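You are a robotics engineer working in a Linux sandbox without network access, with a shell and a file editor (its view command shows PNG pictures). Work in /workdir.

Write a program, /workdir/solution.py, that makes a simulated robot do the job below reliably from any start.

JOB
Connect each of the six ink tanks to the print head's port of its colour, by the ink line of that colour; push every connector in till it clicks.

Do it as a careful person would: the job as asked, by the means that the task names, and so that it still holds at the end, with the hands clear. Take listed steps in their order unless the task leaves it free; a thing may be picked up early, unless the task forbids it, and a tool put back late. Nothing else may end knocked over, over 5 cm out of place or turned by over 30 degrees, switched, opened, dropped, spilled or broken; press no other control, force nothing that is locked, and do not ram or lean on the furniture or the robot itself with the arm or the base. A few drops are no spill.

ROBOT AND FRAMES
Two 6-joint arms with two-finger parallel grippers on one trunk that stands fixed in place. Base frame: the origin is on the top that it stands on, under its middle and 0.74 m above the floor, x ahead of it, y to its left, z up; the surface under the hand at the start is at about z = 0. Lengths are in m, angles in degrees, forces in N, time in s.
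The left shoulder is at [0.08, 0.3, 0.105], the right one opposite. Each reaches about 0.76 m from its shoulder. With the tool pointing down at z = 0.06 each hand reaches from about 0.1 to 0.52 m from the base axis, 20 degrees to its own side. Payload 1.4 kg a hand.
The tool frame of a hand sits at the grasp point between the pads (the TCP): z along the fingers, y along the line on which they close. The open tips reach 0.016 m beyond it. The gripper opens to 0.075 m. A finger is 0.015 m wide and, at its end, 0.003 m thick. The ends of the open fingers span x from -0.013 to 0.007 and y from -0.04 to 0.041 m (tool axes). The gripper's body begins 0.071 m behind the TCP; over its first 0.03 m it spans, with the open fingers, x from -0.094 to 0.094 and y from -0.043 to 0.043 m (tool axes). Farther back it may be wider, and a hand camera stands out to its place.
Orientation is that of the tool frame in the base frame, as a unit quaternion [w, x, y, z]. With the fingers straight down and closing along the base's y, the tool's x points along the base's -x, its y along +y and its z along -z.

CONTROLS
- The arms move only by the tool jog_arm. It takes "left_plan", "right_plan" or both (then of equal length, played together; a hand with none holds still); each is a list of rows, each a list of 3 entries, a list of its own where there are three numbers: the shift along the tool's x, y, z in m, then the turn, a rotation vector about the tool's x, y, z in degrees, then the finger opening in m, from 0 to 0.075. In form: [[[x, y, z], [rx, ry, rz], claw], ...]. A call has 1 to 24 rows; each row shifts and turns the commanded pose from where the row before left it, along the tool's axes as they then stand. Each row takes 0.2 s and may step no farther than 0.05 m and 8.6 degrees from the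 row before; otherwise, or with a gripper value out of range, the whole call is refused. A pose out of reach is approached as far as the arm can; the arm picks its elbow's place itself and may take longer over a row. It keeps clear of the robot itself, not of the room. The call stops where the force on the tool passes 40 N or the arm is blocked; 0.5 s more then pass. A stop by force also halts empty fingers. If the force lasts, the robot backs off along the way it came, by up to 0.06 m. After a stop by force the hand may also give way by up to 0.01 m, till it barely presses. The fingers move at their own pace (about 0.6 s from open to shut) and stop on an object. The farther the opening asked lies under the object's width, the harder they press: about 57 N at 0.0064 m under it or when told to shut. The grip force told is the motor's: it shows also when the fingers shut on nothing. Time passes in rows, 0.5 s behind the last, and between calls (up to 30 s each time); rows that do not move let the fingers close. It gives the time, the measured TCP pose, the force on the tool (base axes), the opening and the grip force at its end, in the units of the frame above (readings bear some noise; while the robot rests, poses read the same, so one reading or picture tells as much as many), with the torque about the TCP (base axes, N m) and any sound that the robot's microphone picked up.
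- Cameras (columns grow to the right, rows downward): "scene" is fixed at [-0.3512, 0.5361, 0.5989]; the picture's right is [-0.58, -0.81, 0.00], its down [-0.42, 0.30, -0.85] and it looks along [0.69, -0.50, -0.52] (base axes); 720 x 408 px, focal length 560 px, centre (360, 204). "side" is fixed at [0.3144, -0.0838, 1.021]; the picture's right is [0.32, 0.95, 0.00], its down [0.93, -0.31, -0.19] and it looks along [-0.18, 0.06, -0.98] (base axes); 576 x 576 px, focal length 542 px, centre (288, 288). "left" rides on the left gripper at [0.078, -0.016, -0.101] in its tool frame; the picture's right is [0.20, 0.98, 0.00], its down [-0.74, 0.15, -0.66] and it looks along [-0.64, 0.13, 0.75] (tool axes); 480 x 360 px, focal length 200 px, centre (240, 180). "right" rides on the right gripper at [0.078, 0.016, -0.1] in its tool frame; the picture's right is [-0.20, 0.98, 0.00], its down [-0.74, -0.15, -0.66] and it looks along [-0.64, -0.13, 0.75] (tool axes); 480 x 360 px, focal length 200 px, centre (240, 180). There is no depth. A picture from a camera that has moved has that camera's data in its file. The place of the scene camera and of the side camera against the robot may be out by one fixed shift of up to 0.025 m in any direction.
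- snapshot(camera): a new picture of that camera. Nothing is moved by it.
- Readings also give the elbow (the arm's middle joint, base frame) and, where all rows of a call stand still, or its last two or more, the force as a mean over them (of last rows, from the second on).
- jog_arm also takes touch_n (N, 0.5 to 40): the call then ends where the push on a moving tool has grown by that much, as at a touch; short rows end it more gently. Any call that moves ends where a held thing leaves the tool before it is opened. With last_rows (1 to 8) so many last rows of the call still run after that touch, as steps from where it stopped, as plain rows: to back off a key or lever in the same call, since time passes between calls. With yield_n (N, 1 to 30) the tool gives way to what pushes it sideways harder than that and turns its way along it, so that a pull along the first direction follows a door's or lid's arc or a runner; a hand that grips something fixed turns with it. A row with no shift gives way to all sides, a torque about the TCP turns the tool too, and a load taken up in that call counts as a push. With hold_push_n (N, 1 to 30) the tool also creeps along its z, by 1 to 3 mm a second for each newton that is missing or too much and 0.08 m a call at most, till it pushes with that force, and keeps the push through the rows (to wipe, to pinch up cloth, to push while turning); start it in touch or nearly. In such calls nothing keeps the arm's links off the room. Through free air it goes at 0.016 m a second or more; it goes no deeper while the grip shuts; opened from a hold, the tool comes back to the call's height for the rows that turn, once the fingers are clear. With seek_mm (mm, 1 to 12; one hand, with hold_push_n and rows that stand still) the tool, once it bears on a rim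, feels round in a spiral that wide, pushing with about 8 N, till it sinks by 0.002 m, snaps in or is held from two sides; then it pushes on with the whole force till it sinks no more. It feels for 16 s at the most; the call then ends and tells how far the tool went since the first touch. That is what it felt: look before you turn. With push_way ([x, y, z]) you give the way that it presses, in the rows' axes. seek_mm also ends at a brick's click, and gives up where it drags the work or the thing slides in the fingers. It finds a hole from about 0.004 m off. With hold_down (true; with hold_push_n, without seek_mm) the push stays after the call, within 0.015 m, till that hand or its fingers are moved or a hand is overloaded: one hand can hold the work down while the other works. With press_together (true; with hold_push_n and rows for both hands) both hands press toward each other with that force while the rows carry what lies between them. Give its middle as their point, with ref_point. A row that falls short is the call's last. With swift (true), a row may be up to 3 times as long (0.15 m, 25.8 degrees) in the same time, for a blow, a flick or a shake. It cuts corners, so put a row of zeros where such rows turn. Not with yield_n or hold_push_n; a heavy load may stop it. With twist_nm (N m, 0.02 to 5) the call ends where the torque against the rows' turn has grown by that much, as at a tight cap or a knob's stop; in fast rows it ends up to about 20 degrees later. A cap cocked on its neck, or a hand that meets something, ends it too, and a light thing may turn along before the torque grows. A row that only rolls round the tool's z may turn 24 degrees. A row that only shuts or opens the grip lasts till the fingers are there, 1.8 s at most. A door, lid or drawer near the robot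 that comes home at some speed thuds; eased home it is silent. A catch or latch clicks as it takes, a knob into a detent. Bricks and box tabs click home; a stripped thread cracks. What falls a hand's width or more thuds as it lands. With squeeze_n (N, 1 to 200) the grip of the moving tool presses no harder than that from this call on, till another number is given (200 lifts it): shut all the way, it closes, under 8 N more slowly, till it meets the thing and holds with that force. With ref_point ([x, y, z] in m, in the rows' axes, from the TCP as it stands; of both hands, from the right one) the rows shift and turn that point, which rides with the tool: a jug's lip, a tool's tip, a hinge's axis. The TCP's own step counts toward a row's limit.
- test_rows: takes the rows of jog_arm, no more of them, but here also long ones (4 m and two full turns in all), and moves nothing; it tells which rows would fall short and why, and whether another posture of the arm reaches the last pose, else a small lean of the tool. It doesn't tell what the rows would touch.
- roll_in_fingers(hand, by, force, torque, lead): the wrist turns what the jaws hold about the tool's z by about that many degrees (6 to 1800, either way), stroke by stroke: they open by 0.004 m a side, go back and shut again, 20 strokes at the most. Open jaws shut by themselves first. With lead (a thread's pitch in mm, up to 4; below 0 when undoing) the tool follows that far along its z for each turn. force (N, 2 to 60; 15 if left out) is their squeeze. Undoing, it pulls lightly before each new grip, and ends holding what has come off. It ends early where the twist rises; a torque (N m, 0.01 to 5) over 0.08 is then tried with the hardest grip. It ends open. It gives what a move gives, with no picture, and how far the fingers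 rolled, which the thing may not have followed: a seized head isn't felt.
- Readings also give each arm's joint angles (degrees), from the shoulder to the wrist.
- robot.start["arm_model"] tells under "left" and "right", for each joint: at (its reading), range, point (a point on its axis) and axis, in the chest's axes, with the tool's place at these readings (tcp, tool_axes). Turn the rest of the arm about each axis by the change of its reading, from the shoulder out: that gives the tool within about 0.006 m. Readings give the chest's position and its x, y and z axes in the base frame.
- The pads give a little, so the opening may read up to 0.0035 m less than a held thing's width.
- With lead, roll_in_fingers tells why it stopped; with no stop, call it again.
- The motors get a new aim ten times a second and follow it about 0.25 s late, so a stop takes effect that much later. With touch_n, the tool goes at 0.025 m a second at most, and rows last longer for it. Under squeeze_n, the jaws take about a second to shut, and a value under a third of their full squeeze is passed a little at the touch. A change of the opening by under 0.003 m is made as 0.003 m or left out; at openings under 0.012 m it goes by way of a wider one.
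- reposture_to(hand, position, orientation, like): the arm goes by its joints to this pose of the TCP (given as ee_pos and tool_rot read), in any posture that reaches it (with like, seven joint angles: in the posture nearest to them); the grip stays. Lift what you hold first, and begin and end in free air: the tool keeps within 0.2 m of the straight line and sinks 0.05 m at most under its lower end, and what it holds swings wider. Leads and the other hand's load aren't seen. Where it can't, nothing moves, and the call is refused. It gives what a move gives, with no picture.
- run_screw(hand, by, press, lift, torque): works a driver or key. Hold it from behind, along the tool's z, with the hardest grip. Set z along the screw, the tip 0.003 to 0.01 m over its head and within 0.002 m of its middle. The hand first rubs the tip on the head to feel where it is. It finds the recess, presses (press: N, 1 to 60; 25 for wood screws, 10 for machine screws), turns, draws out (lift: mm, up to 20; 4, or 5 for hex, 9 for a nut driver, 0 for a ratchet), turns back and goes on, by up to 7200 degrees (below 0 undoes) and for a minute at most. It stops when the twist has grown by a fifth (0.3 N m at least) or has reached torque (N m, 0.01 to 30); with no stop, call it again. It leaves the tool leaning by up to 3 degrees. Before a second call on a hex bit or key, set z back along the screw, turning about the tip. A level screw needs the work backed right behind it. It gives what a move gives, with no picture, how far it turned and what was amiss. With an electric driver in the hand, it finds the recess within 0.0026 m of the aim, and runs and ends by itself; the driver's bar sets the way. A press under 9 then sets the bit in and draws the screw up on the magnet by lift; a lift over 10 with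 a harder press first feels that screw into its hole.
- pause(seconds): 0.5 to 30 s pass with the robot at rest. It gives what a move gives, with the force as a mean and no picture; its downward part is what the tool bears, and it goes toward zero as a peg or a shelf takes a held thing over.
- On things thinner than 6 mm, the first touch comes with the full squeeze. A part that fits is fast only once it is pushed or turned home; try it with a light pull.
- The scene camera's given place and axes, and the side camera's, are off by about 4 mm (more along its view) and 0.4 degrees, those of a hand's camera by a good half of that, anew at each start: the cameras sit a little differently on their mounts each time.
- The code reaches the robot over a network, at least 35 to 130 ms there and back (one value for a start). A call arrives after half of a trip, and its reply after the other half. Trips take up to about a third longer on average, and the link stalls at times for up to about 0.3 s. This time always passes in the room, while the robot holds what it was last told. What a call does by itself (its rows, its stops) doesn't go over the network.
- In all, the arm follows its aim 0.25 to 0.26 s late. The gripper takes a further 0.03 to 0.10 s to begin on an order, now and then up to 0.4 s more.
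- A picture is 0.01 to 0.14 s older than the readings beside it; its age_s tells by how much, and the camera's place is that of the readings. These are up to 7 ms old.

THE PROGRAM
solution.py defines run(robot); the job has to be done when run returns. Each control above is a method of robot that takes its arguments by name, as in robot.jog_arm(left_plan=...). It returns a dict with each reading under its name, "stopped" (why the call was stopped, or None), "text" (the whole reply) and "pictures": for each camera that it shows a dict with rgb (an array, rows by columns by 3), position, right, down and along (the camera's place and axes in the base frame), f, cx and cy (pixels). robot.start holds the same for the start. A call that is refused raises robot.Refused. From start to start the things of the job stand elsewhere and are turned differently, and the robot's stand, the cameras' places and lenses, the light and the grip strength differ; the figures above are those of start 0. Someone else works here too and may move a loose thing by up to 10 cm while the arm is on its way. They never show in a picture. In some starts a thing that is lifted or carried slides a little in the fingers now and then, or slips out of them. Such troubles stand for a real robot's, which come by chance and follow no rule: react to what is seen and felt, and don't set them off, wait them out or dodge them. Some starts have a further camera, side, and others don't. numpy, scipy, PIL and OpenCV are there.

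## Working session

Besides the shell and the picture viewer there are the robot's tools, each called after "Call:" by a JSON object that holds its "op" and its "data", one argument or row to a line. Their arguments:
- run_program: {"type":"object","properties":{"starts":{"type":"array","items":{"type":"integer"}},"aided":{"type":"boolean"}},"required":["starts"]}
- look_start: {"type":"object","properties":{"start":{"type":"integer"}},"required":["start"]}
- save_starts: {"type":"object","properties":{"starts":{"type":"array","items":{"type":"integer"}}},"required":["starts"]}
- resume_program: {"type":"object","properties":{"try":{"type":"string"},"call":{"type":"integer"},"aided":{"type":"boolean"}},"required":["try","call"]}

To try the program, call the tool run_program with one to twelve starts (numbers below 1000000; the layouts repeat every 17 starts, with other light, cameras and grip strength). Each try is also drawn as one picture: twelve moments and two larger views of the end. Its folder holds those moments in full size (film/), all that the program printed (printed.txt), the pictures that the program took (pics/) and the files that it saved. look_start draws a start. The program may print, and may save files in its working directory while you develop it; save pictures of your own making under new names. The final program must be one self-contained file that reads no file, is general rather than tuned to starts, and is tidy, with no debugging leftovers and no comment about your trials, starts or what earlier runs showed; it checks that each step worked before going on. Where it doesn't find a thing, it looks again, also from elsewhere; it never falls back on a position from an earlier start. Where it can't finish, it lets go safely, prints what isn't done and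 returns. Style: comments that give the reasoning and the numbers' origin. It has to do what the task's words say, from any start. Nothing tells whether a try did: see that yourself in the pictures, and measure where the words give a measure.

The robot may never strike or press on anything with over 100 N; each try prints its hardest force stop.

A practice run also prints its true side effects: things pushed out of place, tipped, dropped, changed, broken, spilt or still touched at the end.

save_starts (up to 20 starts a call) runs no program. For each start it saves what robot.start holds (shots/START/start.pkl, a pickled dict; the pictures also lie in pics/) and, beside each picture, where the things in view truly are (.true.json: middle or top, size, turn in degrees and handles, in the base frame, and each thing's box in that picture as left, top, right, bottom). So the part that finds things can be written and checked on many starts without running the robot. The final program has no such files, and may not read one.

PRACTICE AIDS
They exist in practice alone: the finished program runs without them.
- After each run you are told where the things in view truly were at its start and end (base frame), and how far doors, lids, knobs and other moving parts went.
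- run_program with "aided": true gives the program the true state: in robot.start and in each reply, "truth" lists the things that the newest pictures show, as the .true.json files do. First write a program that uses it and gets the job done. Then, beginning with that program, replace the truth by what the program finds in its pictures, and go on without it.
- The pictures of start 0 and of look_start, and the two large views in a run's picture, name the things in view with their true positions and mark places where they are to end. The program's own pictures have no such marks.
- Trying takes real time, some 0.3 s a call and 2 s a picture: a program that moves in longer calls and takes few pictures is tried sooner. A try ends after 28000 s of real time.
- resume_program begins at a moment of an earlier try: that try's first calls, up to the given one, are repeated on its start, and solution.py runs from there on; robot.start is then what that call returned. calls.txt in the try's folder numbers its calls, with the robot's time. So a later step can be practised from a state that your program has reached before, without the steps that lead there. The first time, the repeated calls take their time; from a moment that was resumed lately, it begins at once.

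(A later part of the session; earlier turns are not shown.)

```bash
cd /workdir && cat src/50_motion.py src/60_plan.py
```

```text
# --------------------------------------------------------------------------- moving a hand

# Balls that cover a hand, in tool axes: x, y, z, radius. The fingers' come in mirrored pairs
# and move outward with the opening.
FINGER_BALLS = np.array([[-0.003, 0.001, 0.008, 0.008], [-0.012, 0.004, -0.020, 0.016], [-0.048, 0.012, -0.046, 0.014],
                         [-0.086, 0.016, -0.068, 0.015], [-0.005, 0.014, -0.062, 0.018]])
BODY_BALLS = np.array([[-0.044, 0.0, -0.108, 0.052], [-0.044, 0.0, -0.166, 0.045], [0.025, 0.0, -0.110, 0.015]])
CAMERA_RADIUS, LINK_RADIUS, POST_RADIUS = 0.02, 0.042, 0.05
MOTOR_OUT, MOTOR_RADIUS = 0.066, 0.039  # the wrist's yaw motor stands out along its axis
# The boxes seen from the side, as steps: how far behind the front each begins, its top, and
# whether it is only on the tanks' side. Bases, the head's pipes, tanks, caps and bottles, the head's board.
STEPS = [(0.0, 0.087, False), (0.008, 0.135, False), (0.008, 0.205, True), (0.04, 0.24, True), (0.08, 0.24, False)]
HOSE_TOP = 0.045  # plugged hoses leave their ports at 0.04 m and sag from there
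MOST_LAG = 0.018  # the soft wrist gives 0.003 to 0.005 m a newton, so this tells a pull of about 5 N


class Hand:
    """Moves one arm. Poses here are true ones; the reading errors are put in and taken out."""

    def __init__(self, cell, name):
        self.cell, self.name, self.side = cell, name, SIDE[name]
        self.arm = cell.rig.arms[name]
        self.chain = self.arm.chain
        self.opening = cell.reply[name + "_width"]
        self.towing = False  # whether a line is in the fingers
        self.rest = np.array([0.20, self.side * 0.50, 0.18]), tool_rot(self.side * np.radians(45), np.radians(10))
        self.rest_balls = self.balls(self.chain.joints(*self.rest), 0.075)

    def reading(self, key):
        return self.cell.reply[f"{self.name}_{key}"]

    def read_q(self):
        return self.chain.joints(*read_pose(self.cell.reply, self.name))

    def q(self):
        return self.arm.true_joints(self.read_q())

    def pose(self):
        return self.chain.pose(self.q())

    def look(self):
        reply = self.cell.robot.snapshot(camera=self.name)
        note_truth(reply)  #dev
        return Shot(self.arm, reply["pictures"][self.name], self.reading("width"))

    # ---- room

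    def balls(self, q, opening):
        """Centres and radii of the balls round the hand (first) and round the two long links."""
        points, axes, pos, rot = self.chain.links(q)
        fingers = FINGER_BALLS + [0, opening / 2, 0, 0]
        local = np.vstack([fingers, fingers * [1, -1, 1, 1], BODY_BALLS, np.r_[self.arm.mount_pos, CAMERA_RADIUS]])
        hand = pos[..., None, :] + local[:, :3] @ np.swapaxes(rot, -1, -2)
        motor = points[..., 4:5, :] - MOTOR_OUT * axes[..., 4:5, :]
        share = np.linspace(0, 1, 5)[:, None]
        links = [points[..., i:i + 1, :] * (1 - share) + points[..., i + 1:i + 2, :] * share for i in (2, 1)]
        return np.concatenate([hand, motor] + links, -2), np.r_[local[:, 3], MOTOR_RADIUS, np.full(10, LINK_RADIUS)]

    def box_gaps(self, points):
        rig = self.cell.rig
        ahead, gaps = rig.before_fronts(points), np.inf
        aside = -np.inf if rig.tanks is None else (rig.boxes[:, 1].mean() - points[..., 1]) * (1 - 2 * rig.tanks) + 0.02
        for back, top, tanks_only in STEPS:
            beyond = np.stack(np.broadcast_arrays(ahead + back, points[..., 2] - top, aside if tanks_only else -np.inf))
            gaps = np.minimum(gaps, np.linalg.norm(np.maximum(beyond, 0), axis=0))
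        return gaps

    def room(self, q, opening, floor=True):
        """The least gap to the boxes, the robot and (with floor) the lines."""
        centres, radii = self.balls(q, opening)
        gaps = np.minimum(self.box_gaps(centres), np.hypot(centres[..., 0], centres[..., 1]) - POST_RADIUS)
        if floor:
            gaps = np.minimum(gaps, centres[..., 2] - HOSE_TOP)
        others, other_radii = self.cell.other(self).rest_balls  # only one arm works at a time
        apart = np.linalg.norm(centres[..., None, :] - others, axis=-1) - other_radii
        gaps = np.minimum(gaps, apart.min(-1) - 0.01) - radii
        hand, own = centres[..., :-10, :], centres[..., -5:, :]
        own = np.concatenate([own, np.broadcast_to(self.chain.base + 0.035 * UP, own[..., :1, :].shape)], -2)
        apart = np.linalg.norm(hand[..., None, :] - own[..., None, :, :], axis=-1).min(-1)
        return np.minimum(gaps.min(-1), (apart - POST_RADIUS - radii[:-10]).min(-1))

    def can_stand(self, pos, rot, opening, gap=0.005, floor=True):
        """Whether poses leave this gap, and of each joint's range a degree per millimetre of it."""
        q = self.chain.joints(pos, rot)
        return (self.chain.slack(q) > np.radians(1000 * gap)) & (self.room(q, opening, floor) > gap)

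    # ---- motion

    def jog(self, rows, **options):
        """Send rows, a call's worth at a time; returns why it stopped, or None."""
        for first in range(0, len(rows), 24):
            self.cell.reply = self.cell.robot.jog_arm(**{self.name + "_plan": rows[first:first + 24]}, **options)
            if self.cell.reply["stopped"] and not options: log('   STOP', self.cell.reply["stopped"][:120], extras(self.cell.reply))  #dev
            if self.cell.reply["stopped"]:
                break
        return self.cell.reply["stopped"]

    def rows(self, poses, step=0.04):
        """Rows that lead the command through these poses, counted from the first of them."""
        rows = []
        for (pos, rot), (next_pos, next_rot) in zip(poses, poses[1:]):
            swing = rotvec_of(rot.T @ next_rot)
            count = int(np.ceil(max(np.linalg.norm(next_pos - pos) / step, np.degrees(np.linalg.norm(swing)) / 8, 1)))
            for i in range(count):
                shift = (rot @ turn(swing * i / count)).T @ (next_pos - pos) / count
                rows.append([shift.tolist(), np.degrees(swing / count).tolist(), float(self.opening)])
        return rows

    def tow(self, rows):
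        """Send rows a few centimetres at a time, and take them all back where the line catches on something."""
        pos, rot = read_pose(self.cell.reply, self.name)
        sent, way = 0, 0.0
        lags = []  #dev
        for count, (shift, swing, _) in enumerate(rows, 1):
            pos, rot = pos + rot @ shift, rot @ turn(np.radians(swing))
            way += np.linalg.norm(shift) + 0.0005 * np.linalg.norm(swing)
            if way > 0.018 or count == len(rows):
                stopped = self.jog(rows[sent:count])
                sent, way = count, 0.0
                lags.append(round(1e3 * np.linalg.norm(self.reading("ee_pos") - pos)))  #dev
                if stopped or np.linalg.norm(self.reading("ee_pos") - pos) > MOST_LAG:
                    log('   SNAG', lags, self.reading('ft_force')); keep(self.look(), 'snag')  #dev
                    back = [[(-turn(-np.radians(swing)) @ shift).tolist(), np.negative(swing).tolist(), opening]
                            for shift, swing, opening in rows[:sent][::-1]]
                    self.jog([] if stopped else back)
                    return "caught"
        log('   lag', max(lags))  #dev
        return None

    def follow(self, true_qs, step=0.04, **options):
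        """Through these joint angles; returns why it stopped, or None."""
        poses = [read_pose(self.cell.reply, self.name)] + [self.chain.pose(self.arm.read_joints(q)) for q in true_qs]
        if self.towing and len(true_qs) > 1:
            return self.tow(self.rows(poses, 0.02))
        return self.jog(self.rows(poses, step), **options)

    def line(self, pos, rot, step=0.03, **options):
        """Straight to a pose close by; the caller knows that the way is free."""
        return self.follow([self.chain.joints(pos, rot)], step, **options)

    def miss(self, pos, rot):
        """How far the hand is from a pose; a degree counts as half a millimetre."""
        at, turned = self.pose()
        return np.linalg.norm(at - pos) + np.degrees(np.linalg.norm(rotvec_of(turned.T @ rot))) * 0.0005

    def at_work(self):
        return self.miss(*self.rest) > 0.03

    def settle(self, pos, rot, within=0.0015, tries=3):
        """Friction leaves the arm a millimetre or two short; ask for the rest again."""
        for _ in range(tries):
            if self.miss(pos, rot) < within or self.line(pos, rot):
                break

    def grip(self, opening, **options):
        self.opening = opening
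        self.jog([[[0, 0, 0], [0, 0, 0], float(opening)]], **options)

    def route(self, goal, allowed=None):
        """Joint angles along a free way to the goal: direct, or by a few turning points."""
        start = self.q()
        opening = max(self.opening, self.reading("width"))
        least = min(0.012, self.room(start, opening) - 0.002, self.room(goal, opening) - 0.002)

        def leg(a, b):
            qs = np.linspace(a, b, int(np.abs(b - a).max() / np.radians(4)) + 2)
            free = (self.room(qs, opening) > least).all()
            return list(qs[1:]) if free and (allowed is None or allowed(*self.chain.pose(qs))) else None

        def backed_off(q):
            pos, rot = self.chain.pose(q)
            qs = self.chain.joints(pos + [[-0.02, 0, 0.02], [-0.05, 0, 0.03], [0, 0, 0.06], [-0.08, 0, 0.08]], rot)
            return [[]] + [[q] for q in qs[self.chain.slack(qs) > 0]]

        middle = (start + goal) / 2
        tucked = [[np.r_[middle[0], np.radians([lean, 105 - lean, 60]), middle[4:]]] for lean in (0, -25)]
        ways = [a + via + b for via in [[]] + tucked for a in backed_off(start) for b in backed_off(goal)]
        places, rots = self.chain.pose(np.linspace(start, goal, 6))
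        for rise in (0.0, 0.02):  # with the tool on a straight line
            straight = self.chain.joints(np.linspace(places[0], places[-1], 6) + rise * UP, rots)[1:-1]
            ways += [list(straight)] if self.chain.slack(straight).min() > 0 else []
        ways = [[start] + way + [goal] for way in ways]
        for way in sorted(ways, key=lambda way: np.abs(np.diff(way, axis=0)).max(1).sum() + 0.1 * len(way)):
            path = []
            for a, b in zip(way, way[1:]):
                part = leg(a, b)
                if part is None:
                    break
                path += part
            else:
                return path
        return None

    def travel(self, pos, rot, allowed=None):
        """Go to a pose in free air, after the other arm has made room; False where that fails."""
        other = self.cell.other(self)
        if other.at_work() and not other.go(*other.rest):
            return False
        return self.go(pos, rot, allowed)

    def go(self, pos, rot, allowed=None):
        goal = self.chain.joints(pos, rot)
        path = self.route(goal, allowed) if self.chain.slack(goal) > 0 else None
        if path is None or self.follow(path) or self.miss(pos, rot) > 0.04:
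            log('   go failed', self.name, pos, np.degrees(yaw_tilt(rot)).round(), 'no path' if path is None else '')  #dev
            return False
        self.settle(pos, rot, 0.004, 2)
        return True


class Cell:
    """The robot with its two hands and what it knows of the ports."""

    def __init__(self, robot):
        self.robot, self.reply = robot, robot.start
        self.rig = Rig(robot.start)
        self.hands = {name: Hand(self, name) for name in SIDE}

    def other(self, hand):
        return self.hands["right" if hand.name == "left" else "left"]
# --------------------------------------------------------------------------- choosing moves

# At a port the fingers must lean forward by 42 degrees or more, or their wings meet the tanks;
# past 50 degrees the camera meets the table at the pick-up.
PLUG_TILT = np.radians(43)
HOVER = 0.06         # height over a grasp from which it is looked at and begun
HOSE_LENGTH = 0.455  # from collar to collar; measured in pictures
HOSE_REACH = 0.43    # the rest is kept as slack

# For each thing to grasp: its height, the fingertips' height over the table, the pads' place along
# it, and what the opening may read when shut (the pads give by a millimetre).
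#   connector: low, so that it holds firmly, and behind the middle, so that the fingertips stop short of
#   the box; a wider reading means that a hose is caught beside its 0.015 m body
THINGS = {"connector": (0.015, 0.003, -0.006, (0.0125, 0.0151)), "hose": (0.008, -0.0005, 0.0, (0.0008, 0.006))}


class Grasp:
    """One way to take hold of something that lies on the table: the hand's turn against it, and its tilt."""

    def __init__(self, hand, twist=0.0, tilt=PLUG_TILT, thing="connector"):
        self.hand, self.twist, self.tilt, self.thing = hand, twist, tilt, thing
        self.top, self.height, self.along, self.widths = THINGS[thing]
        self.opening = 0.023 + 0.02 * abs(np.sin(twist))

    def shut(self):
        """Shut fingers have turned the thing into line with them."""
        return Grasp(self.hand, np.pi * round(self.twist / np.pi), self.tilt, self.thing)

    def holds(self):
        return self.widths[0] < self.hand.reading("width") < self.widths[1]

    def pose(self, middle, heading):
        """The tool pose for things that lie at these middles and headings.

        The fingers' ends lie 0.016 m beyond the TCP and span -0.013 to 0.007 m in its x; that
        gives their lowest corner, and the middle of what they cover lies 0.003 to 0.006 m
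        ahead of the TCP.
        """
        heading = np.asarray(heading)
        below = 0.016 * np.cos(self.tilt) + max(0.007 * np.sin(self.tilt), -0.013 * np.sin(self.tilt))
        pos = middle + self.along * level(heading) - (0.003 + 0.003 * self.tilt / PLUG_TILT) * level(heading + self.twist)
        rot = tool_rot(heading + self.twist, self.tilt)
        return pos * [1, 1, 0] + (self.height + below) * UP - rot @ self.hand.arm.finger_shift(), rot

    def yaw(self, middle, heading):
        """The hand's heading, counted on past half a turn as its joints have to."""
        outward = heading_of(middle - self.hand.chain.base)
        return outward + wrap(heading + self.twist - outward)

    def possible(self, middle, heading, gap=0.004):
        pos, rot = self.pose(middle, heading)
        return (self.hand.can_stand(pos, rot, self.opening, gap, floor=False)
                & self.hand.can_stand(pos + HOVER * UP, rot, self.opening, gap))

    def crowding(self, middle, heading, obstacles):
        """A cost for coming close to other connectors."""
        centres, radii = self.hand.balls(self.hand.chain.joints(*self.pose(middle, heading)), self.opening)
        apart = np.linalg.norm(centres[..., :-10, None, :] - obstacles, axis=-1).min(-1)
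        return 3 * ramp((apart - radii[:-10]).min(-1) - LYING_Z, 0.004, -0.006)


def hands_for(cell, box, slot):
    """The hands that can plug at this port, the nearer one first."""
    port, inward = cell.rig.port(box, slot), cell.rig.inward(box)
    places = port + np.outer([-0.026, -0.07], inward) + np.outer([0.011, 0.045], UP)
    rot = tool_rot(heading_of(inward), PLUG_TILT)
    able = [hand for hand in cell.hands.values() if hand.chain.slack(hand.chain.joints(places, rot)).min() > np.radians(6)]
    return sorted(able, key=lambda hand: abs(hand.chain.base[1] - port[1]))


def patch(middle, heading, alongs, asides):
    """A grid of points round things that lie at these middles and headings."""
    alongs, asides = (np.ravel(values)[:, None] for values in np.meshgrid(alongs, asides))
    heading = np.asarray(heading)[..., None]
    return middle[..., None, :] + alongs * level(heading) + asides * level(heading + np.pi / 2)


class End:
    """A free end of a line, and the ways to get it into its port.

    Costs are in rough units of trouble: laying a connector down anew counts about 3.
    """

    def __init__(self, cell, table, seen, box):
        self.cell, self.table, self.seen, self.box = cell, table, seen, box
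        self.colour = seen.colour
        self.hands = hands_for(cell, box, table.slot(box, self.colour))
        self.obstacles, self.hose_gaps = table.obstacles(seen), table.hose_gaps(self.colour)
        self.anchor = table.anchor(self.colour)
        self.far_end = self.anchor
        if self.anchor is None:
            other = table.ends(self.colour)[1 - box]
            self.far_end = other.middle - COLLAR_END * level(other.heading)

    def tangle(self, middle, heading):
        """From 0 to 1: whether other hoses lie on a connector or where the fingers close on it."""
        points = patch(middle, heading, np.arange(-0.02, 0.021, 0.005), np.arange(-0.014, 0.015, 0.007))
        return ramp(self.hose_gaps(points.reshape(-1, *points.shape[-2:])).min(-1), 0.005, 0.001).reshape(np.shape(heading))

    def urgency(self):
        """From 0 to 1: how deep the connector lies in the half oval that plugged hoses will come to cover."""
        rig, middle = self.cell.rig, self.seen.middle
        return ramp((rig.before_fronts(middle) / 0.2) ** 2 + ((middle[1] - rig.boxes[:, 1].mean()) / 0.33) ** 2, 1.2, 0.3)

    def disturbance(self):
        """A cost for what plugging this end now does to its own line and to the other free connectors."""
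        rig, middle = self.cell.rig, self.seen.middle
        collar, out = self.table.seat(self.box, self.colour, -COLLAR_END), -rig.inward(self.box)
        span = np.linalg.norm(collar - self.far_end)
        # Of two free ends the one that pulls the hose along goes first; a pushed hose swings about.
        cost = 0.5 + 20 * max(0.38 - span, 0) if self.anchor is None else 0.0
        # The plugged hose bows out about like this cubic curve.
        bow = 0.56 * np.sqrt(max(HOSE_LENGTH**2 - span**2, 0.01)) * out
        t = np.linspace(0, 1, 40)[:, None]
        curve = (collar + (self.far_end - collar) * t**2 * (3 - 2 * t)
                 + 3 * t * (1 - t) * bow * (1 - t if self.anchor is None else 1))
        swept = np.array([middle, collar, middle + 0.25 * unit(self.far_end - middle)], np.float32)[:, :2].copy()
        for other in self.table.loose:
            if other.colour != self.colour:
                covered = ramp(np.linalg.norm((curve - other.middle)[:, :2], axis=1).min(), 0.05, 0.015)
                cost += max(2 * covered, ramp(cv2.pointPolygonTest(swept, tuple(other.middle[:2]), True), -0.01, 0.0))
        return cost

    def plugging_grasps(self):
        """(cost, grasp, None) of each way to take the connector so that it can be plugged in at once."""
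        at = self.seen.middle, self.seen.heading
        grasps = [(rank + abs(twist) / 10, Grasp(hand, np.radians(twist)))
                  for rank, hand in enumerate(self.hands) for twist in (0, 8, -8, 16, -16, 24, -24)]
        return [(cost + grasp.crowding(*at, self.obstacles), grasp, None) for cost, grasp in grasps if grasp.possible(*at)]

    def landings(self, middle, heading):
        """Costs, middles and headings of the best places to lay the connector, from where it is now."""
        grid = np.mgrid[0.16:0.38:0.02, -0.24:0.25:0.03, -90:91:15].reshape(3, -1)
        middles = np.c_[grid[0], middle[1] + grid[1], np.full(grid.shape[1], LYING_Z)]
        headings = np.radians(grid[2])
        swing = wrap(headings - heading)
        span = np.linalg.norm(middles - COLLAR_END * level(headings) - self.far_end, axis=-1)
        pushed = np.maximum(np.linalg.norm(middle - COLLAR_END * level(heading) - self.far_end) - 0.03 - span, 0)
        costs = (np.abs(swing) + 6 * np.linalg.norm(middles - middle, axis=-1) + 10 * pushed
                 + 4 * ramp(np.linalg.norm(middles[:, None] - self.obstacles, axis=-1).min(-1), 0.06, 0.025)
                 + 2 * self.tangle(middles, headings) + ramp(self.hose_gaps(middles[None])[0], 0.035, 0.02))
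        fine = self.cell.rig.before_fronts(middles + TIP * level(headings)) > 0.06
        fine &= (span < HOSE_REACH) | (self.anchor is None)
        middles, headings, swing, costs = middles[fine], headings[fine], swing[fine], costs[fine]
        # The stiff hose turns a connector back by up to a third of its turn once it is let go.
        after = np.full(len(costs), np.inf)
        for rank, hand in enumerate(self.hands):
            grasp = Grasp(hand)
            fits = grasp.possible(middles, headings) & grasp.possible(middles, headings - swing / 3)
            after = np.minimum(after, np.where(fits, rank + grasp.crowding(middles, headings, self.obstacles), np.inf))
        best = np.argsort(costs + after)[:min(300, np.isfinite(after).sum())]
        return (costs + after)[best], middles[best], headings[best]

    def best_landing(self, held, middle, heading, landings):
        """(cost, middle, heading) of the best landing for a hand that holds the connector like this, or None."""
        costs, *places = landings
        if not len(costs):
            return None
        # Turning the long way round would put a loop in the hose.
        fits = held.possible(*places) & (np.abs(held.yaw(*places) - held.yaw(middle, heading)) < np.pi)
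        costs = np.where(fits, costs + held.crowding(*places, self.obstacles), np.inf)
        return (costs.min(), *(values[np.argmin(costs)] for values in places)) if fits.any() else None

    def moving_grasps(self):
        """(cost, grasp, (middle, heading)) of each way to lay the connector where a plugging grasp fits."""
        at = self.seen.middle, self.seen.heading
        landings, found = self.landings(*at), []
        for hand in self.cell.hands.values():
            for twist in (0, 180, 15, -15, 165, -165):
                for tilt in (0, 20, 40, -15):
                    grasp = Grasp(hand, np.radians(twist), np.radians(tilt))
                    landing = grasp.possible(*at) and self.best_landing(grasp.shut(), *at, landings)
                    if landing:
                        cost = 3 + (twist % 180 != 0) * 1.5 + abs(tilt) / 60 + (hand not in self.hands[:1]) * 0.5
                        found.append((cost + landing[0] + grasp.crowding(*at, self.obstacles), grasp, landing[1:]))
        return found


def hose_pull(cell, table, colour, lost):
    """(grasp, point, heading, shift) for pulling a line's end into the open by its hose, or None.

    lost is where that end lies, if known; else it is taken to be the far end of what shows of the hose.
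    """
    points, headings = table.hose_spots(colour)
    if not len(points):
        return None
    anchor = table.anchor(colour)
    if lost is None:
        known = [seen.middle for seen in table.ends(colour)] + [points.mean(0)] if anchor is None else [anchor]
        lost = points[np.argmax(np.linalg.norm(points - known[0], axis=1))]
    # The pull leads to the middle of the open table, and keeps the hose to a plugged end slack.
    fronts, middle = cell.rig.boxes[:, 0].min(), cell.rig.boxes[:, 1].mean()
    shifts = 0.11 * unit(np.array([fronts - 0.22, np.clip(lost[1], middle - 0.15, middle + 0.15), lost[2]]) - lost)
    away = np.linalg.norm(points - lost, axis=1)
    costs = 25 * np.abs(away - 0.06) + 3 * ramp(table.hose_gaps(colour)(points[None])[0], 0.022, 0.01)
    if anchor is not None:
        spans = np.linalg.norm(points + shifts - anchor, axis=1)
        costs[spans > np.maximum(np.linalg.norm(points - anchor, axis=1), HOSE_REACH - 0.04 - away)] = np.inf
    best = (np.inf, None)
    for hand in cell.hands.values():
        for twist in (0, np.pi):
            for tilt in (0, 20, 40, -15):
                grasp = Grasp(hand, twist, np.radians(tilt), "hose")
                fits = grasp.possible(points, headings) & grasp.possible(points + shifts, headings)
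                total = np.where(fits, costs + abs(tilt) / 40 + grasp.crowding(points, headings, table.obstacles()), np.inf)
                i = np.argmin(total)
                best = min(best, (total[i], (grasp, points[i], headings[i], shifts)), key=lambda option: option[0])
    return best[1]
```

```bash
cd /workdir && cat src/65_plug.py
```

```text
# --------------------------------------------------------------------------- plugging in

# How far a joint's servo gives way per N m, measured by pushing. The wrist is so soft that a
# plain push of 20 N would tip the hand by over 15 degrees and wedge the connector.
SERVO_GIVE = np.radians([0.19, 0.19, 0.19, 5.3, 5.3, 5.3])
MOST_LEAD = 0.09  # the robot stops as blocked where the command leads the tool by 0.1 m
MOST_PUSH = 30.0  # N; push fits take up to about 25 N, and a call stops at 40 N


class Plugging:
    """Brings the connector in a hand into its port."""

    def __init__(self, cell, grasp, box, slot, middle, axis):
        self.cell, self.grasp, self.hand, self.box, self.slot = cell, grasp, grasp.hand, box, slot
        self.middle, self.axis = middle, axis  # of the connector, in tool axes
        self.bias = np.zeros(3)                # what the last picture adds to the arm's model
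        self.command = read_pose(cell.reply, self.hand.name)  # what the servos aim at, while in touch
        self.torques = np.zeros(6)             # what they bear for the push
        self.arrived = self.clicked = False

    def frame(self):
        """Rows: into the port, to the left, up."""
        inward = self.cell.rig.inward(self.box)
        return np.array([inward, np.cross(UP, inward), UP])

    def tip(self):
        return self.middle + TIP * self.axis

    def pose(self, place):
        """The tool pose that holds the connector level, its tip at this place in the port's frame."""
        frame = self.frame()
        tilt = np.clip(np.arctan2(self.axis[2], -self.axis[0]), np.radians(41), np.radians(50))
        rot = tool_rot(heading_of(frame[0]), tilt)
        return self.cell.rig.port(self.box, self.slot) + place @ frame - self.bias - rot @ self.tip(), rot

    def place(self):
        """Where the tip is in the port's frame; a push bends the arm by more than its motors read."""
        pos, rot = self.hand.chain.pose(self.hand.q() - self.hand.arm.errors[1] * self.torques)
        return self.frame() @ (pos + rot @ self.tip() + self.bias - self.cell.rig.port(self.box, self.slot))

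    def look(self, pitch):
        """Measure the connector in the fingers and the ports beyond; False if it isn't there."""
        if not self.grasp.holds():
            log('   lost it', self.hand.reading('width'))  #dev
            return False
        rig, shot = self.cell.rig, self.hand.look()
        measure_rings(rig, shot)
        if len(shot.rings) > 2:
            rig.shots.append(shot)
            rig.solve(1)
        self.middle, self.axis, contrast = fit_held(shot, self.middle, self.axis, np.array([0.003, 0.003, 0.002, pitch]))
        pos, rot = self.hand.pose()
        self.bias = shot.from_tool(self.tip()) - pos - rot @ self.tip()
        keep(shot, 'held', held=(self.middle, self.axis), port=(self.box, self.slot)); log('   held', (self.middle * 1e3).round(1), 'tilt %.1f c %.2f' % (np.degrees(np.arctan2(self.axis[2], -self.axis[0])), contrast), 'rings', len(shot.rings), 'bias', (self.bias * 1e3).round(1), 'place', (self.place() * 1e3).round(1), 'w', self.hand.reading('width'))  #dev
        return contrast > 0.25

    def press(self, place, push=0.0, step=0.012):
        """Aim the servos so that the tip, resting at this place, pushes straight in with this force.

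        The wrist's servo is aimed as far ahead as it will give way. What would take more lead
        than that comes from the stiff joints alone, as a push that also bears down. Returns
        False after a stop.
        """
        hand = self.hand
        q = hand.chain.joints(*self.pose(place))
        pos, rot = hand.chain.pose(q)
        slopes = hand.chain.jacobian(q, pos + rot @ self.tip())[:3]
        ahead, _, upward = self.frame() @ slopes
        give = SERVO_GIVE + hand.arm.errors[1]
        beyond = max(push - MOST_LEAD / np.linalg.norm(hand.chain.jacobian(q, pos)[:3] @ (give * ahead)), 0)
        self.torques = push * ahead - beyond * ahead[3] / upward[3] * upward
        command = hand.chain.pose(hand.arm.read_joints(q) + give * self.torques)
        stopped = hand.jog(hand.rows([self.command, command], step))
        self.clicked |= place[0] > 0 and push >= 0 and "snap" in self.cell.reply.get("heard", "")
        self.command = command
        if stopped:
            self.command, self.torques = read_pose(self.cell.reply, hand.name), np.zeros(6)
        log('   press', (np.array(place) * 1e3).round(1), push, '->', (self.place() * 1e3).round(1), 'yt', np.degrees(yaw_tilt(hand.pose()[1])).round(1), 'F', hand.reading('ft_force'), self.cell.reply.get('heard', ''))  #dev
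        return not stopped

    def line_up(self, offset):
        """Close in on the port in short steps, so that the joints' friction keeps its sign."""
        for gap in (0.010, 0.008, 0.006, 0.005):
            self.hand.line(*self.pose(offset - [gap, 0, 0]))
            if gap < 0.009 and np.abs(self.place() - offset)[1:].max() < 0.0007:
                break
        log('   lined', (self.place() * 1e3).round(1))  #dev
        self.command = read_pose(self.cell.reply, self.hand.name)

    def enter(self, offset):
        """Slide the tip into the hole. On a miss the soft wrist lets it slide down the box's front."""
        self.press(offset + [0.009, 0, 0], step=0.003)
        depth, _, rise = self.place() - offset
        return self.clicked or (depth > 0.001 and depth + rise > -0.0005)

    def push_home(self):
        """Push harder and harder till it clicks, then ease off so that the hand won't spring.

        Easing off also lets a cocked connector right itself, so a second push may do it.
        """
        for first, share in ((3.0, 0.5), (12.0, 1.0)):
            if self.clicked:
                break
            place = self.place() * [1, share, share]
            for push in np.arange(first, MOST_PUSH + 1, 3.0):
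                if self.clicked or not (self.grasp.holds() and self.press(place + [0.0015, 0, 0], push)):
                    break
                now = self.place()
                if now[0] > SPIGOT + 0.014 or np.abs(now - place)[1:].max() > 0.012:  # nothing holds the tip
                    log('   runaway', now)  #dev
                    break
                place[0] = min(now[0], SPIGOT + 0.006)
            self.press(place)

    def draw_back(self):
        """Take the tip out again, with a light straight pull where it sticks; False if it stays in."""
        for pull in (0.0, 4.0, 8.0):
            place = self.place()
            self.press(place - [0.006, 0, 0], -pull)
            if self.place()[0] < place[0] - 0.003:
                break
        else:
            self.press(place)
            return False
        self.press(np.array([-0.016, 0.0, 0.0]), step=0.004)
        return True

    def run(self, allowed):
        """True once the connector sits in its port, clicked or not; else the hand ends in front of it."""
        hand = self.hand
        over = np.array([-0.035, 0.0, 0.035])
        self.arrived = hand.travel(*self.pose(over), allowed)
        if not (self.arrived and self.look(0.05)):
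            return False
        pushes = 0
        for offset in np.array([[0, 0, 0.5], [0, 0, 0.5], [0, 0, 4], [0, 0, -3]]) / 1000:
            # Coming down close to the front leaves hoses that cross there under the connector.
            ways = [hand.chain.joints(*self.pose(offset + [-0.015, 0, rise])) for rise in (0.025, 0.0)]
            if pushes == 2 or hand.follow(ways) or not self.look(0.035):
                break
            self.line_up(offset)
            if self.enter(offset):
                pushes += 1
                self.push_home()
            if self.clicked or not self.draw_back():
                return True
        hand.line(*self.pose(over))
        return False
```

```bash
cd /workdir && cat src/70_job.py; cat dev.py; cat e8.py; cat resume.py
```

```text
# --------------------------------------------------------------------------- the job

BOX_NAMES = ("tank", "print head")
MOST_GAP = 0.003  # a connector that hasn't clicked stands out by 0.004 m or more
MOST_MOVES = 16  # for one line; two to four are the rule
# Where the left hand looks from at first (the right one mirrored): x, y, z, yaw, tilt. The
# ports are seen from many sides, which is what tells the joints' errors apart.
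FIRST_VIEWS = [(0.26, 0.36, 0.16, 0, 8), (0.28, 0.34, 0.10, -55, 35), (0.30, 0.20, 0.08, 0, 42), (0.30, 0.0, 0.10, 0, 42),
               (0.27, 0.08, 0.10, 55, 30), (0.26, 0.10, 0.16, 0, 8), (0.18, 0.10, 0.14, 0, 0), (0.18, 0.36, 0.14, 0, 8)]
# The hand's tilt and how far it stands before a spot, so that the spot shows above the fingertips.
TABLE_STANCES = ((8, 0.04), (8, 0.085), (-12, -0.02), (-12, -0.07))
PORT_STANCES = ((25, 0.085), (35, 0.12))


class Job:
    def __init__(self, robot):
        self.cell = Cell(robot)
        self.rig, self.hands = self.cell.rig, self.cell.hands
        self.table = Table(self.rig)
        self.moves = dict.fromkeys(COLOURS, 0)
        self.hints = {colour: [] for colour in COLOURS}  # where a line's free ends should be by now
        self.searched = set()                            # lines sought in vain since their last move
        self.failures = []                               # (colour, place, kind) of each move that came to nothing
        self.silent = set()                              # ends that went in without a click

    # ---- looking

    def survey(self):
        """Find the ports and the lines; where that fails, look again from a little to either side."""
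        for hand in self.hands.values():
            # The hands start close over the boxes: first straight back and up.
            hand.opening = 0.0
            hand.line(np.array([0.25, hand.pose()[0][1], 0.17]), tool_rot(0.0, np.radians(10)))
        shots = []
        for shift in ([0, 0, 0], [-0.02, -0.07, 0.02], [-0.02, 0.07, 0.02]):
            for hand in self.hands.values():
                for x, y, z, yaw, tilt in FIRST_VIEWS:
                    if hand.travel(np.add([x, hand.side * y, z], shift), tool_rot(hand.side * np.radians(yaw), np.radians(tilt))):
                        shots.append(hand.look())
            if find_boxes(self.rig, shots):
                for arm in self.rig.arms.values():
                    if any(shot.arm is arm for shot in shots):
                        arm.measure_fingertip([shot for shot in shots if shot.arm is arm])
                # Steep pictures place things best, so they have the last word.
                for shot in sorted(shots, key=lambda shot: -shot.rot[2, 2]):
                    self.table.note(shot)
                return True
        return False

    def look_at(self, spot, yaws=(0, 45, -45, 90, -90), stances=TABLE_STANCES):
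        """A picture of a spot, from the first of these sides that a hand can reach; None if from none."""
        hands = sorted(self.hands.values(), key=lambda hand: abs(hand.chain.base[1] - spot[1]) - 0.25 * hand.at_work())
        for yaw in np.radians(yaws):
            for hand in hands:
                for tilt, ahead in stances:
                    pos, rot = np.r_[spot[:2], 0.16] - ahead * level(yaw), tool_rot(yaw, np.radians(tilt))
                    if hand.can_stand(pos, rot, hand.opening):
                        hand.opening = 0.0
                        if hand.travel(pos, rot):
                            return self.table.note(hand.look())
        return None

    def locate(self, colour):
        """Look where a line's free ends should be, from three sides, and then all over its reach."""
        table, anchor = self.table, self.table.anchor(colour)
        centre = np.r_[0.3, self.rig.boxes[:, 1].mean(), 0.0]
        grid = [np.array([x, y, 0.0]) for x in (self.rig.boxes[:, 0].min() - 0.09, 0.22, 0.12) for y in np.arange(-0.6, 0.61, 0.2)]
        grid = [spot for spot in grid if np.linalg.norm(spot - (centre if anchor is None else anchor)) < 0.55]
        grid.sort(key=lambda spot: min(np.linalg.norm(spot - hint) for hint in self.hints[colour] or [centre]))
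        sides = ((0, 45, -45, 90, -90), (60, 30, 90), (-60, -30, -90))
        for spot, yaws in [(hint, yaws) for yaws in sides for hint in self.hints[colour]] + [(spot, sides[0]) for spot in grid]:
            if table.known(colour):
                return
            if all(np.linalg.norm(seen.middle - spot) > 0.08 for seen in table.ends(colour)):
                self.look_at(spot, yaws)
        if not table.known(colour):
            log(' NOT FOUND', colour)  #dev
            self.searched.add(colour)

    # ---- handling

    def sight(self, seen, grasp):
        """Bring the hand over a connector and measure it afresh from there; None if that fails."""
        hand, table = grasp.hand, self.table
        for _ in range(3):
            pos, rot = grasp.pose(seen.middle, seen.heading)
            if not hand.travel(pos + HOVER * UP, rot):
                return None
            view = table.note(hand.look())
            fresh = [new for new in table.ends(seen.colour) if new.shot is view.shot and np.linalg.norm(new.middle - seen.middle) < 0.15]
            # A hose may hide much of it from here, but it is enough to see that it still lies there.
            new = fresh[0] if fresh else fit_lying(view, seen.colour, seen.middle, seen.heading)
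            moved = np.linalg.norm(new.middle - seen.middle)
            log('   sight', bool(fresh), new.middle[:2], '%.0f' % np.degrees(new.heading), new.fit.round(2), 'moved %.1f' % (moved * 1e3)); tag('hover', used=(new.colour, new.middle, new.heading), prior=(seen.middle, seen.heading))  #dev
            if not fresh and (new.fit[0] < 0.52 or moved > 0.015):
                table.forget(seen.colour, seen.middle)
                return None
            if not grasp.possible(new.middle, new.heading, 0.0005):
                log('   not possible')  #dev
                return None
            if moved < 0.015:
                # Lengthwise this flat view is no better than the last one, so the two are averaged.
                way = level(new.heading)
                new.middle = new.middle + np.clip((seen.middle - new.middle) @ way / 2, -0.003, 0.003) * way
                return new
            seen = new
        return None

    @staticmethod
    def lower(hand, pos, rot):
        """Gently down to a pose close below; False if something is in the way."""
        if not hand.line(pos, rot, 0.005, touch_n=8):
            hand.settle(pos, rot, 0.002, 1)
        log('   down', ((hand.pose()[0] - pos) * 1e3).round(1), (hand.cell.reply['stopped'] or '')[:70])  #dev
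        return hand.pose()[0][2] - pos[2] < 0.003

    @staticmethod
    def let_go(hand, away):
        """Open the fingers, not so wide as to meet the neighbours, and leave by this shift."""
        hand.grip(0.026)
        hand.towing = False
        pos, rot = hand.pose()
        hand.line(pos + away, rot)

    def close_on(self, grasp, middle, heading):
        """Take hold of something below the hand; True if the opening shows that it worked.

        The fingers come down shut and open only just over the thing. So they part any hoses
        that hang over it, and can't get one between them.
        """
        hand = grasp.hand
        pos, rot = grasp.pose(middle, heading)
        top = pos + (grasp.top + 0.002 - grasp.height) * UP
        hand.settle(top + 0.025 * UP, rot, tries=2)
        self.lower(hand, top, rot)
        hand.grip(grasp.opening)
        hand.settle(top, rot, tries=1)
        reached = self.lower(hand, pos, rot)
        for rise in (0.0, 0.002) if reached else ():  # a little higher, the fingers miss a hose that lies alongside
            if rise:
                hand.grip(grasp.opening)
                hand.settle(pos + rise * UP, rot, 0.0008)
            hand.grip(0.0)
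            log('   grip', hand.reading('width'))  #dev
            if grasp.holds():
                hand.towing = True
                return True
            if hand.reading("width") < grasp.widths[0]:
                break
        keep(hand.look(), 'failed')  #dev
        self.let_go(hand, HOVER * UP)
        return False

    @staticmethod
    def lift(hand, way):
        """Lift a connector backward and nose down, which sheds the hoses that lie over its tip."""
        pos, rot = hand.pose()
        for back, dip in ((0.04, 30), (0.04, 15), (0.04, 0), (0.02, 15), (0.02, 0), (0.0, 0)):
            places = pos + np.outer([0.02, 0.045, 0.07, 0.07], UP) - np.outer([0.15, 0.7, 1, 1], back * way)
            rots = np.array([turn(np.radians(dip) * share * np.cross(UP, way)) @ rot for share in (0, 1, 1, 0)])
            if hand.can_stand(places, rots, 0.015, 0.0005, floor=False).all():
                break
        return not hand.follow(hand.chain.joints(places, rots))

    def take(self, seen, grasp):
        """Take hold of a connector. Returns its middle and axis in tool axes, or None."""
        hand = grasp.hand
        hand.opening = 0.0
        seen = self.sight(seen, grasp)
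        if seen is None:
            return None
        self.table.forget(seen.colour, seen.middle)
        if not self.close_on(grasp, seen.middle, seen.heading):
            return None
        # Shut fingers have centred the connector and turned it into line with them.
        pos, rot = hand.pose()
        way = level(yaw_tilt(rot)[0] + grasp.shut().twist)
        middle = rot.T @ (seen.middle + grasp.along * (level(seen.heading) - way) - pos)
        middle[1] = hand.arm.finger_shift()[1]
        return middle, unit(rot.T @ way * [1, 0, 1])

    def put_down(self, held, landing=None, allowed=None):
        """Lay what the hand holds at a landing, or else just below, a safe way from the boxes; True in the first case."""
        hand = held.hand
        if hand.reading("width") < 0.0005:  # it has slipped out
            hand.towing = False
            return False
        pos, rot = held.pose(*landing) if landing else hand.pose()
        landed = bool(landing) and hand.travel(pos + HOVER * UP, rot, allowed)
        if not landed:
            pos, rot = hand.pose()
            pos[0] -= np.clip(0.08 - self.rig.before_fronts(pos), 0, max(pos[2] - 0.02, 0))
            hand.line(pos, rot)
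            pos[2] = held.pose(pos, 0.0)[0][2]
        hand.line(pos + min(hand.pose()[0][2] - pos[2], 0.025) * UP, rot)
        self.lower(hand, pos + 0.001 * UP, rot)
        self.let_go(hand, HOVER * UP)
        return landed

    def carry(self, end, grasp, landing):
        """Take a free end to its landing or, without one, into its port; True if it got there."""
        hand, table, colour = grasp.hand, self.table, end.colour
        others = [seen.middle for seen in table.ends(colour) if seen is not end.seen]
        self.hints[colour] = [end.seen.middle] + others
        held = self.take(end.seen, grasp)
        if held is None:
            return False
        table.forget(colour)
        grasp, (middle, axis) = grasp.shut(), held
        lifted = self.lift(hand, hand.pose()[1] @ axis) and grasp.holds()

        def span(pos, rot):
            return np.linalg.norm(pos + rot @ (middle - COLLAR_END * axis) - end.anchor, axis=-1)

        def allowed(pos, rot):
            return end.anchor is None or span(pos, rot).max() < max(HOSE_REACH + 0.015, span(*hand.pose()) + 0.003)

        plugging = Plugging(self.cell, grasp, end.box, table.slot(end.box, colour), middle, axis)
        if lifted and landing is None and plugging.run(allowed):
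            table.plugged.add((end.box, colour))
            if not plugging.clicked:
                self.silent.add((end.box, colour))
            log(' PLUGGED', colour, end.box, 't', self.cell.reply['time_s'])  #dev
            self.let_go(hand, -0.055 * hand.pose()[1][:, 2])
            done, here = True, table.seat(end.box, colour, -COLLAR_END)
            self.hints[colour] = []
        else:
            spare = None
            if plugging.arrived:  # it was brought to the port in vain
                at = hand.pose()[0], yaw_tilt(hand.pose()[1])[0]
                spare = end.best_landing(grasp, *at, end.landings(*at))
                log('   spare', spare)  #dev
            done = self.put_down(grasp, spare[1:] if spare else lifted and landing, allowed) and landing is not None
            here = hand.pose()[0] * [1, 1, 0]
            self.hints[colour] = [here]
        # The other end is dragged along where the hose doesn't reach it any more.
        self.hints[colour] += [here + (other - here) * min((HOSE_LENGTH + COLLAR_END) / np.linalg.norm(other - here), 1) for other in others]
        return done

    def pull_by_hose(self, colour, lost):
        """Drag an end that can't be seen or taken where it lies into the open; True if it moved."""
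        table = self.table
        others = [seen.middle for seen in table.ends(colour) if seen.middle is not lost]
        if lost is not None:
            self.look_at(lost)
        plan = hose_pull(self.cell, table, colour, lost)
        log(' pull', colour, lost, plan and (plan[0].hand.name, np.degrees([plan[0].twist, plan[0].tilt]).round(), plan[1], round(np.degrees(plan[2])), plan[3]))  #dev
        if plan is None:
            return False
        grasp, point, heading, shift = plan
        hand = grasp.hand
        hand.opening = 0.0
        pos, rot = grasp.pose(point, heading)
        if not hand.travel(pos + HOVER * UP, rot):
            return False
        # From here the camera looks along the hose, so that its height makes no error across it.
        table.note(hand.look())
        points, _ = table.hose_spots(colour)
        if not len(points) or np.linalg.norm(points - point, axis=1).min() > 0.03:
            return False
        point = points[np.argmin(np.linalg.norm(points - point, axis=1))]
        if not (grasp.possible(point, heading, 0.0005) and self.close_on(grasp, point, heading)):
            return False
        pos, rot = grasp.pose(point, heading)
        caught = hand.follow(hand.chain.joints(pos + [0.03 * UP, 0.03 * UP + shift, 0.006 * UP + shift], rot))
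        self.let_go(hand, HOVER * UP)
        table.forget(colour)
        self.hints[colour] = [(point if lost is None else lost) + shift] + others
        return not caught

    # ---- checking

    def seat_gap(self, box, colour, view):
        """How far a connector stands out of its port, or None if it isn't there; any doubt gets a second look."""
        home, inward, found = self.table.seat(box, colour), self.rig.inward(box), []
        for yaws in (None, (30, -30), (-30, 0)):
            view = self.look_at(home, yaws, PORT_STANCES) if yaws else view
            if view is not None:
                gap, fit = fit_seated(view, colour, home, inward)
                log('   seat', box, colour, '%.1f %.2f' % (gap * 1e3, fit)); tag('final')  #dev
                found += [gap] if fit > 0.6 else []
                if found and found[-1] < MOST_GAP:
                    break
        return min(found, default=None)

    def push_again(self, box, colour, gap):
        """Take hold of a connector that sits loosely in its port, and push it home."""
        slot, inward = self.table.slot(box, colour), self.rig.inward(box)
        middle = self.table.seat(box, colour, -gap)
        for hand in hands_for(self.cell, box, slot)[:1]:
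            grasp = Grasp(hand)
            pos, rot = grasp.pose(middle - 0.002 * inward, heading_of(inward))
            pos += (PORT_Z - LYING_Z) * UP
            hand.opening = 0.028
            if hand.travel(pos - 0.055 * rot[:, 2], rot):
                hand.line(pos, rot, 0.005, touch_n=8)
                hand.grip(0.0)
                pos, rot = hand.pose()
                plugging = Plugging(self.cell, grasp, box, slot, rot.T @ (middle - pos), rot.T @ inward)
                plugging.push_home()
                log(' again', colour, box, gap, plugging.clicked, hand.reading('width'))  #dev
                self.let_go(hand, -0.055 * rot[:, 2])

    def check(self):
        """Look at every plugged end, and mend what isn't home; True if all was well."""
        well = True
        for box in (0, 1):
            for first in (0, 3):
                ends = [(box, colour) for colour in self.rig.colours[box][first:first + 3] if (box, colour) in self.table.plugged]
                view = ends and self.look_at(self.rig.port(box, first + 1), (0, 30, -30), PORT_STANCES)
                for end, gap in [(end, self.seat_gap(*end, view)) for end in ends]:
                    if gap is None:
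                        log(' check: out', end)  #dev
                        self.table.plugged.remove(end)
                        self.hints[end[1]] = [self.table.seat(*end, -0.05) * [1, 1, 0]]
                        well = False
                    elif gap >= MOST_GAP or end in self.silent:
                        self.push_again(*end, max(gap, 0))
                        well = False
                    self.silent.discard(end)
        return well

    # ---- deciding

    def setbacks(self, end, kind):
        """A cost for the moves that have failed about where this end lies, most for those of this kind."""
        return sum(1 + 2 * (other_kind == kind) for colour, place, other_kind in self.failures
                   if colour == end.colour and np.linalg.norm(place - end.seen.middle) < 0.08)

    def best_move(self, end):
        """(cost, kind, grasp, landing) for one end."""
        moves = [(12, "pull", None, None)] + [(cost, "plug", *rest) for cost, *rest in end.plugging_grasps()]
        if min(cost + self.setbacks(end, kind) for cost, kind, *_ in moves) > 3 + self.setbacks(end, "move"):
            moves += [(cost, "move", *rest) for cost, *rest in end.moving_grasps()]
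        return min(((cost + self.setbacks(end, kind), kind, *rest) for cost, kind, *rest in moves), key=lambda move: move[0])

    def choose(self, colours):
        """The end to deal with next and its move, or None.

        What an end itself costs has to be paid sooner or later, so it counts little. It counts
        more to get connectors out of the way before plugged hoses come to lie over them.
        """
        ends = [End(self.cell, self.table, seen, box) for colour in colours if self.table.known(colour)
                for seen, box in zip(self.table.ends(colour), self.table.open_boxes(colour))]
        ranks = [end.disturbance() - 3 * end.urgency() + end.tangle(end.seen.middle, end.seen.heading)
                 + self.setbacks(end, None) for end in ends]
        best, least = None, np.inf
        for i in np.argsort(ranks):
            if ranks[i] < least:
                cost, *move = self.best_move(ends[i])
                if ranks[i] + 0.35 * cost < least:
                    best, least = (ends[i], *move), ranks[i] + 0.35 * cost
                    note = 'rank %.1f cost %.1f' % (ranks[i], cost)  #dev
        if best: log(' choose', best[0].colour, best[0].box, best[1], note, best[0].seen.middle[:2], '%.0f' % np.degrees(best[0].seen.heading), best[2] and (best[2].hand.name[0], np.degrees([best[2].twist, best[2].tilt]).round()), best[3] and (best[3][0][:2], round(np.degrees(best[3][1]))), 'tg %.1f' % best[0].tangle(best[0].seen.middle, best[0].seen.heading), 't', round(self.cell.reply['time_s']), '#', len(SHOTS))  #dev
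        return best

    def step(self):
        """Make the least troublesome move; False once none is left."""
        colours = [colour for colour in COLOURS if self.table.open_boxes(colour) and self.moves[colour] < MOST_MOVES]
        if not colours:
            return False
        for colour in colours:
            if colour not in self.searched:
                self.locate(colour)
        choice = self.choose(colours)
        if choice is None:
            colour = colours[0]
            self.pull_by_hose(colour, None)
        else:
            end, kind, grasp, landing = choice
            colour = end.colour
            if not (self.carry(end, grasp, landing) if grasp else self.pull_by_hose(colour, end.seen.middle)):
                self.failures.append((colour, end.seen.middle, kind))
        self.moves[colour] += 1
        self.searched.discard(colour)
        return True

    def run(self):
        if not self.survey():
            print("Not done: the ports were not found.")
            return
        log('boxes', self.rig.boxes.ravel(), len(self.table.loose), 'loose', self.rig.tanks, *[(a.finger_shift() * 1e3).round(1) for a in self.rig.arms.values()])  #dev
        for _ in range(4):
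            while self.step():
                pass
            if self.check():
                break
        for hand in self.hands.values():
            hand.travel(*hand.rest)
        print("plugged", len(self.table.plugged), "t", self.cell.reply["time_s"])
# ---- dev helpers
import pickle, time
np.set_printoptions(precision=4,suppress=True,linewidth=220)
LOGF=None; SHOTS=[]
def log(*a):
    global LOGF
    if LOGF is None: LOGF=open('dev.txt','w')
    print(*a,file=LOGF,flush=True)
D=np.radians
TRUTH=[None]
def note_truth(r): TRUTH[0]=[t for t in r.get('truth',[]) if 'connector' in t['name']]
def tag(t,**k): SHOTS[-1].update(tag=t,**k)
def keep(shot,tag,**extra):
    SHOTS.append(dict(truth=getattr(shot,'truth',None),tag=tag,hand=shot.arm.hand,rgb=shot.rgb,f=shot.f,centre=shot.centre,q=shot.q,opening=shot.opening,pos=shot.pos,rot=shot.rot,tool_pos=shot.tool_pos,tool_rot=shot.tool_rot,**extra))
def save_shots(cell):
    pickle.dump(dict(shots=SHOTS,start=cell.robot.start,errors={h:a.errors for h,a in cell.rig.arms.items()},boxes=cell.rig.boxes,colours=cell.rig.colours),open('shots.pkl','wb'))
def extras(r): return {k:v for k,v in r.items() if not k.startswith(('left_','right_','chest','text','pictures','stopped','time_s','truth')) and 'joints allow' not in k}
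def conns(truth): return [t for t in truth if 'connector' in t['name']]

_look=Hand.look
def _look2(self):
    s=_look(self); s.truth=TRUTH[0]; return s
Hand.look=_look2
def aim(s,place,push,sway=(0,0,0),lead=0.096):
    hand=s.hand; pos,rot=s.pose(place); fr=s.frame()
    tip=pos+rot@s.tip(); pivot=tip-0.005*fr[0]; T=turn(np.radians(sway)@fr)
    pos,rot=pivot+T@(pos-pivot),T@rot
    q=hand.chain.joints(pos,rot)
    ahead,_,upward=fr@hand.chain.jacobian(q,pos+rot@s.tip())[:3]
    give=SERVO_GIVE+hand.arm.errors[1]
    most=lead/np.linalg.norm(hand.chain.jacobian(q,pos)[:3]@(give*ahead))
    beyond=push-np.clip(push,-most,most); s.most=most
    s.torques=push*ahead-beyond*ahead[3]/upward[3]*upward
    return hand.chain.pose(hand.arm.read_joints(q)+give*s.torques)
def press2(s,place,push,sways=((0,0,0),),step=0.012):
    hand=s.hand; cs=[aim(s,place,push,w) for w in sways]
    st=hand.jog(hand.rows([s.command]+cs,step)); s.command=cs[-1]
    heard=s.cell.reply.get('heard','')
    lead=np.linalg.norm(s.command[0]-hand.reading('ee_pos'))
    if st: s.command,s.torques=read_pose(s.cell.reply,hand.name),np.zeros(6)
    log('     p',push,'most %.1f lead %.0f'%(s.most,lead*1e3),(s.place()*1e3).round(1),np.degrees(yaw_tilt(hand.pose()[1])).round(1),hand.reading('ft_force'),heard,(st or '')[:60])
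    return st,'snap' in heard
STY={'plain':[(0,0,0)],'twist':[(0,0,0),(6,0,0),(6,0,0),(0,0,0),(-6,0,0),(-6,0,0),(0,0,0)],
     'cone':[(0,0,0),(0,2,0),(0,0,2),(0,-2,0),(0,0,-2),(0,2,0),(0,0,0)],
     'pitch':[(0,0,0),(0,2.5,0),(0,2.5,0),(0,-2.5,0),(0,-2.5,0),(0,0,0)],
     'yaw':[(0,0,0),(0,0,2.5),(0,0,2.5),(0,0,-2.5),(0,0,-2.5),(0,0,0)]}
def run(robot):
    job=resumed(robot,'012_start10'); Rr=job.hands['right']; Rr.opening=0.0
    P=Plugging(job.cell,Grasp(Rr),1,0,np.array([2.9,0.3,9.2])/1e3,np.array([-np.cos(D(45.7)),0,np.sin(D(45.7))])); P.bias=np.array([-0.6,0.9,0.6])/1e3
    res=[]
    for n,sty in enumerate(['twist','plain','cone','pitch','yaw']*2):
        log('==',sty)
        place=P.place()*[1,0.5,0.5]; got=None
        for push in (5,10,13,15,17,19,21,23,25,27):
            st,cl=press2(P,place+[0.0015,0,0],push,STY[sty] if push>=13 else STY['plain'])
            if cl: got=push
            if st or cl: break
            place[0]=min(P.place()[0],SPIGOT+0.006)
        press2(P,place,0); res.append((sty,got)); place=P.place()
        for pull in (5,10,14,17,20,23,26):
            st,cl=press2(P,place-[0.002,0,0],-pull)
            if P.place()[0]<0 or st: break
        if P.place()[0]>0: log('stuck in'); break
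        press2(P,np.array([-0.016,0,0.002]),0); Rr.settle(*P.pose(np.array([-0.015,0,0.0005])))
        P.clicked=False
        if not P.look(0.035): break
        P.line_up(np.array([0,0,0.0005]))
        if not P.enter(np.array([0,0,0.0005])): log('miss'); break
    log(res)
    save_shots(job.cell)
def resumed(robot, run):
    """A Job whose knowledge comes from an earlier run's shots.pkl."""
    d=pickle.load(open('/workdir/runs/%s/shots.pkl'%run,'rb'))
    now=robot.start
    class R:
        start=d['start']; Refused=robot.Refused
        def __getattr__(s,k): return getattr(robot,k)
    job=Job(R())
    job.rig.boxes=d['boxes']; job.rig.colours=d['colours']; job.rig.tanks=0
    for h,a in job.rig.arms.items(): a.errors=d['errors'][h]
    job.cell.reply=robot.jog_arm(left_plan=[[[0,0,0],[0,0,0],0.0]]) if 'left_ee_pos' not in now else now
    return job
```

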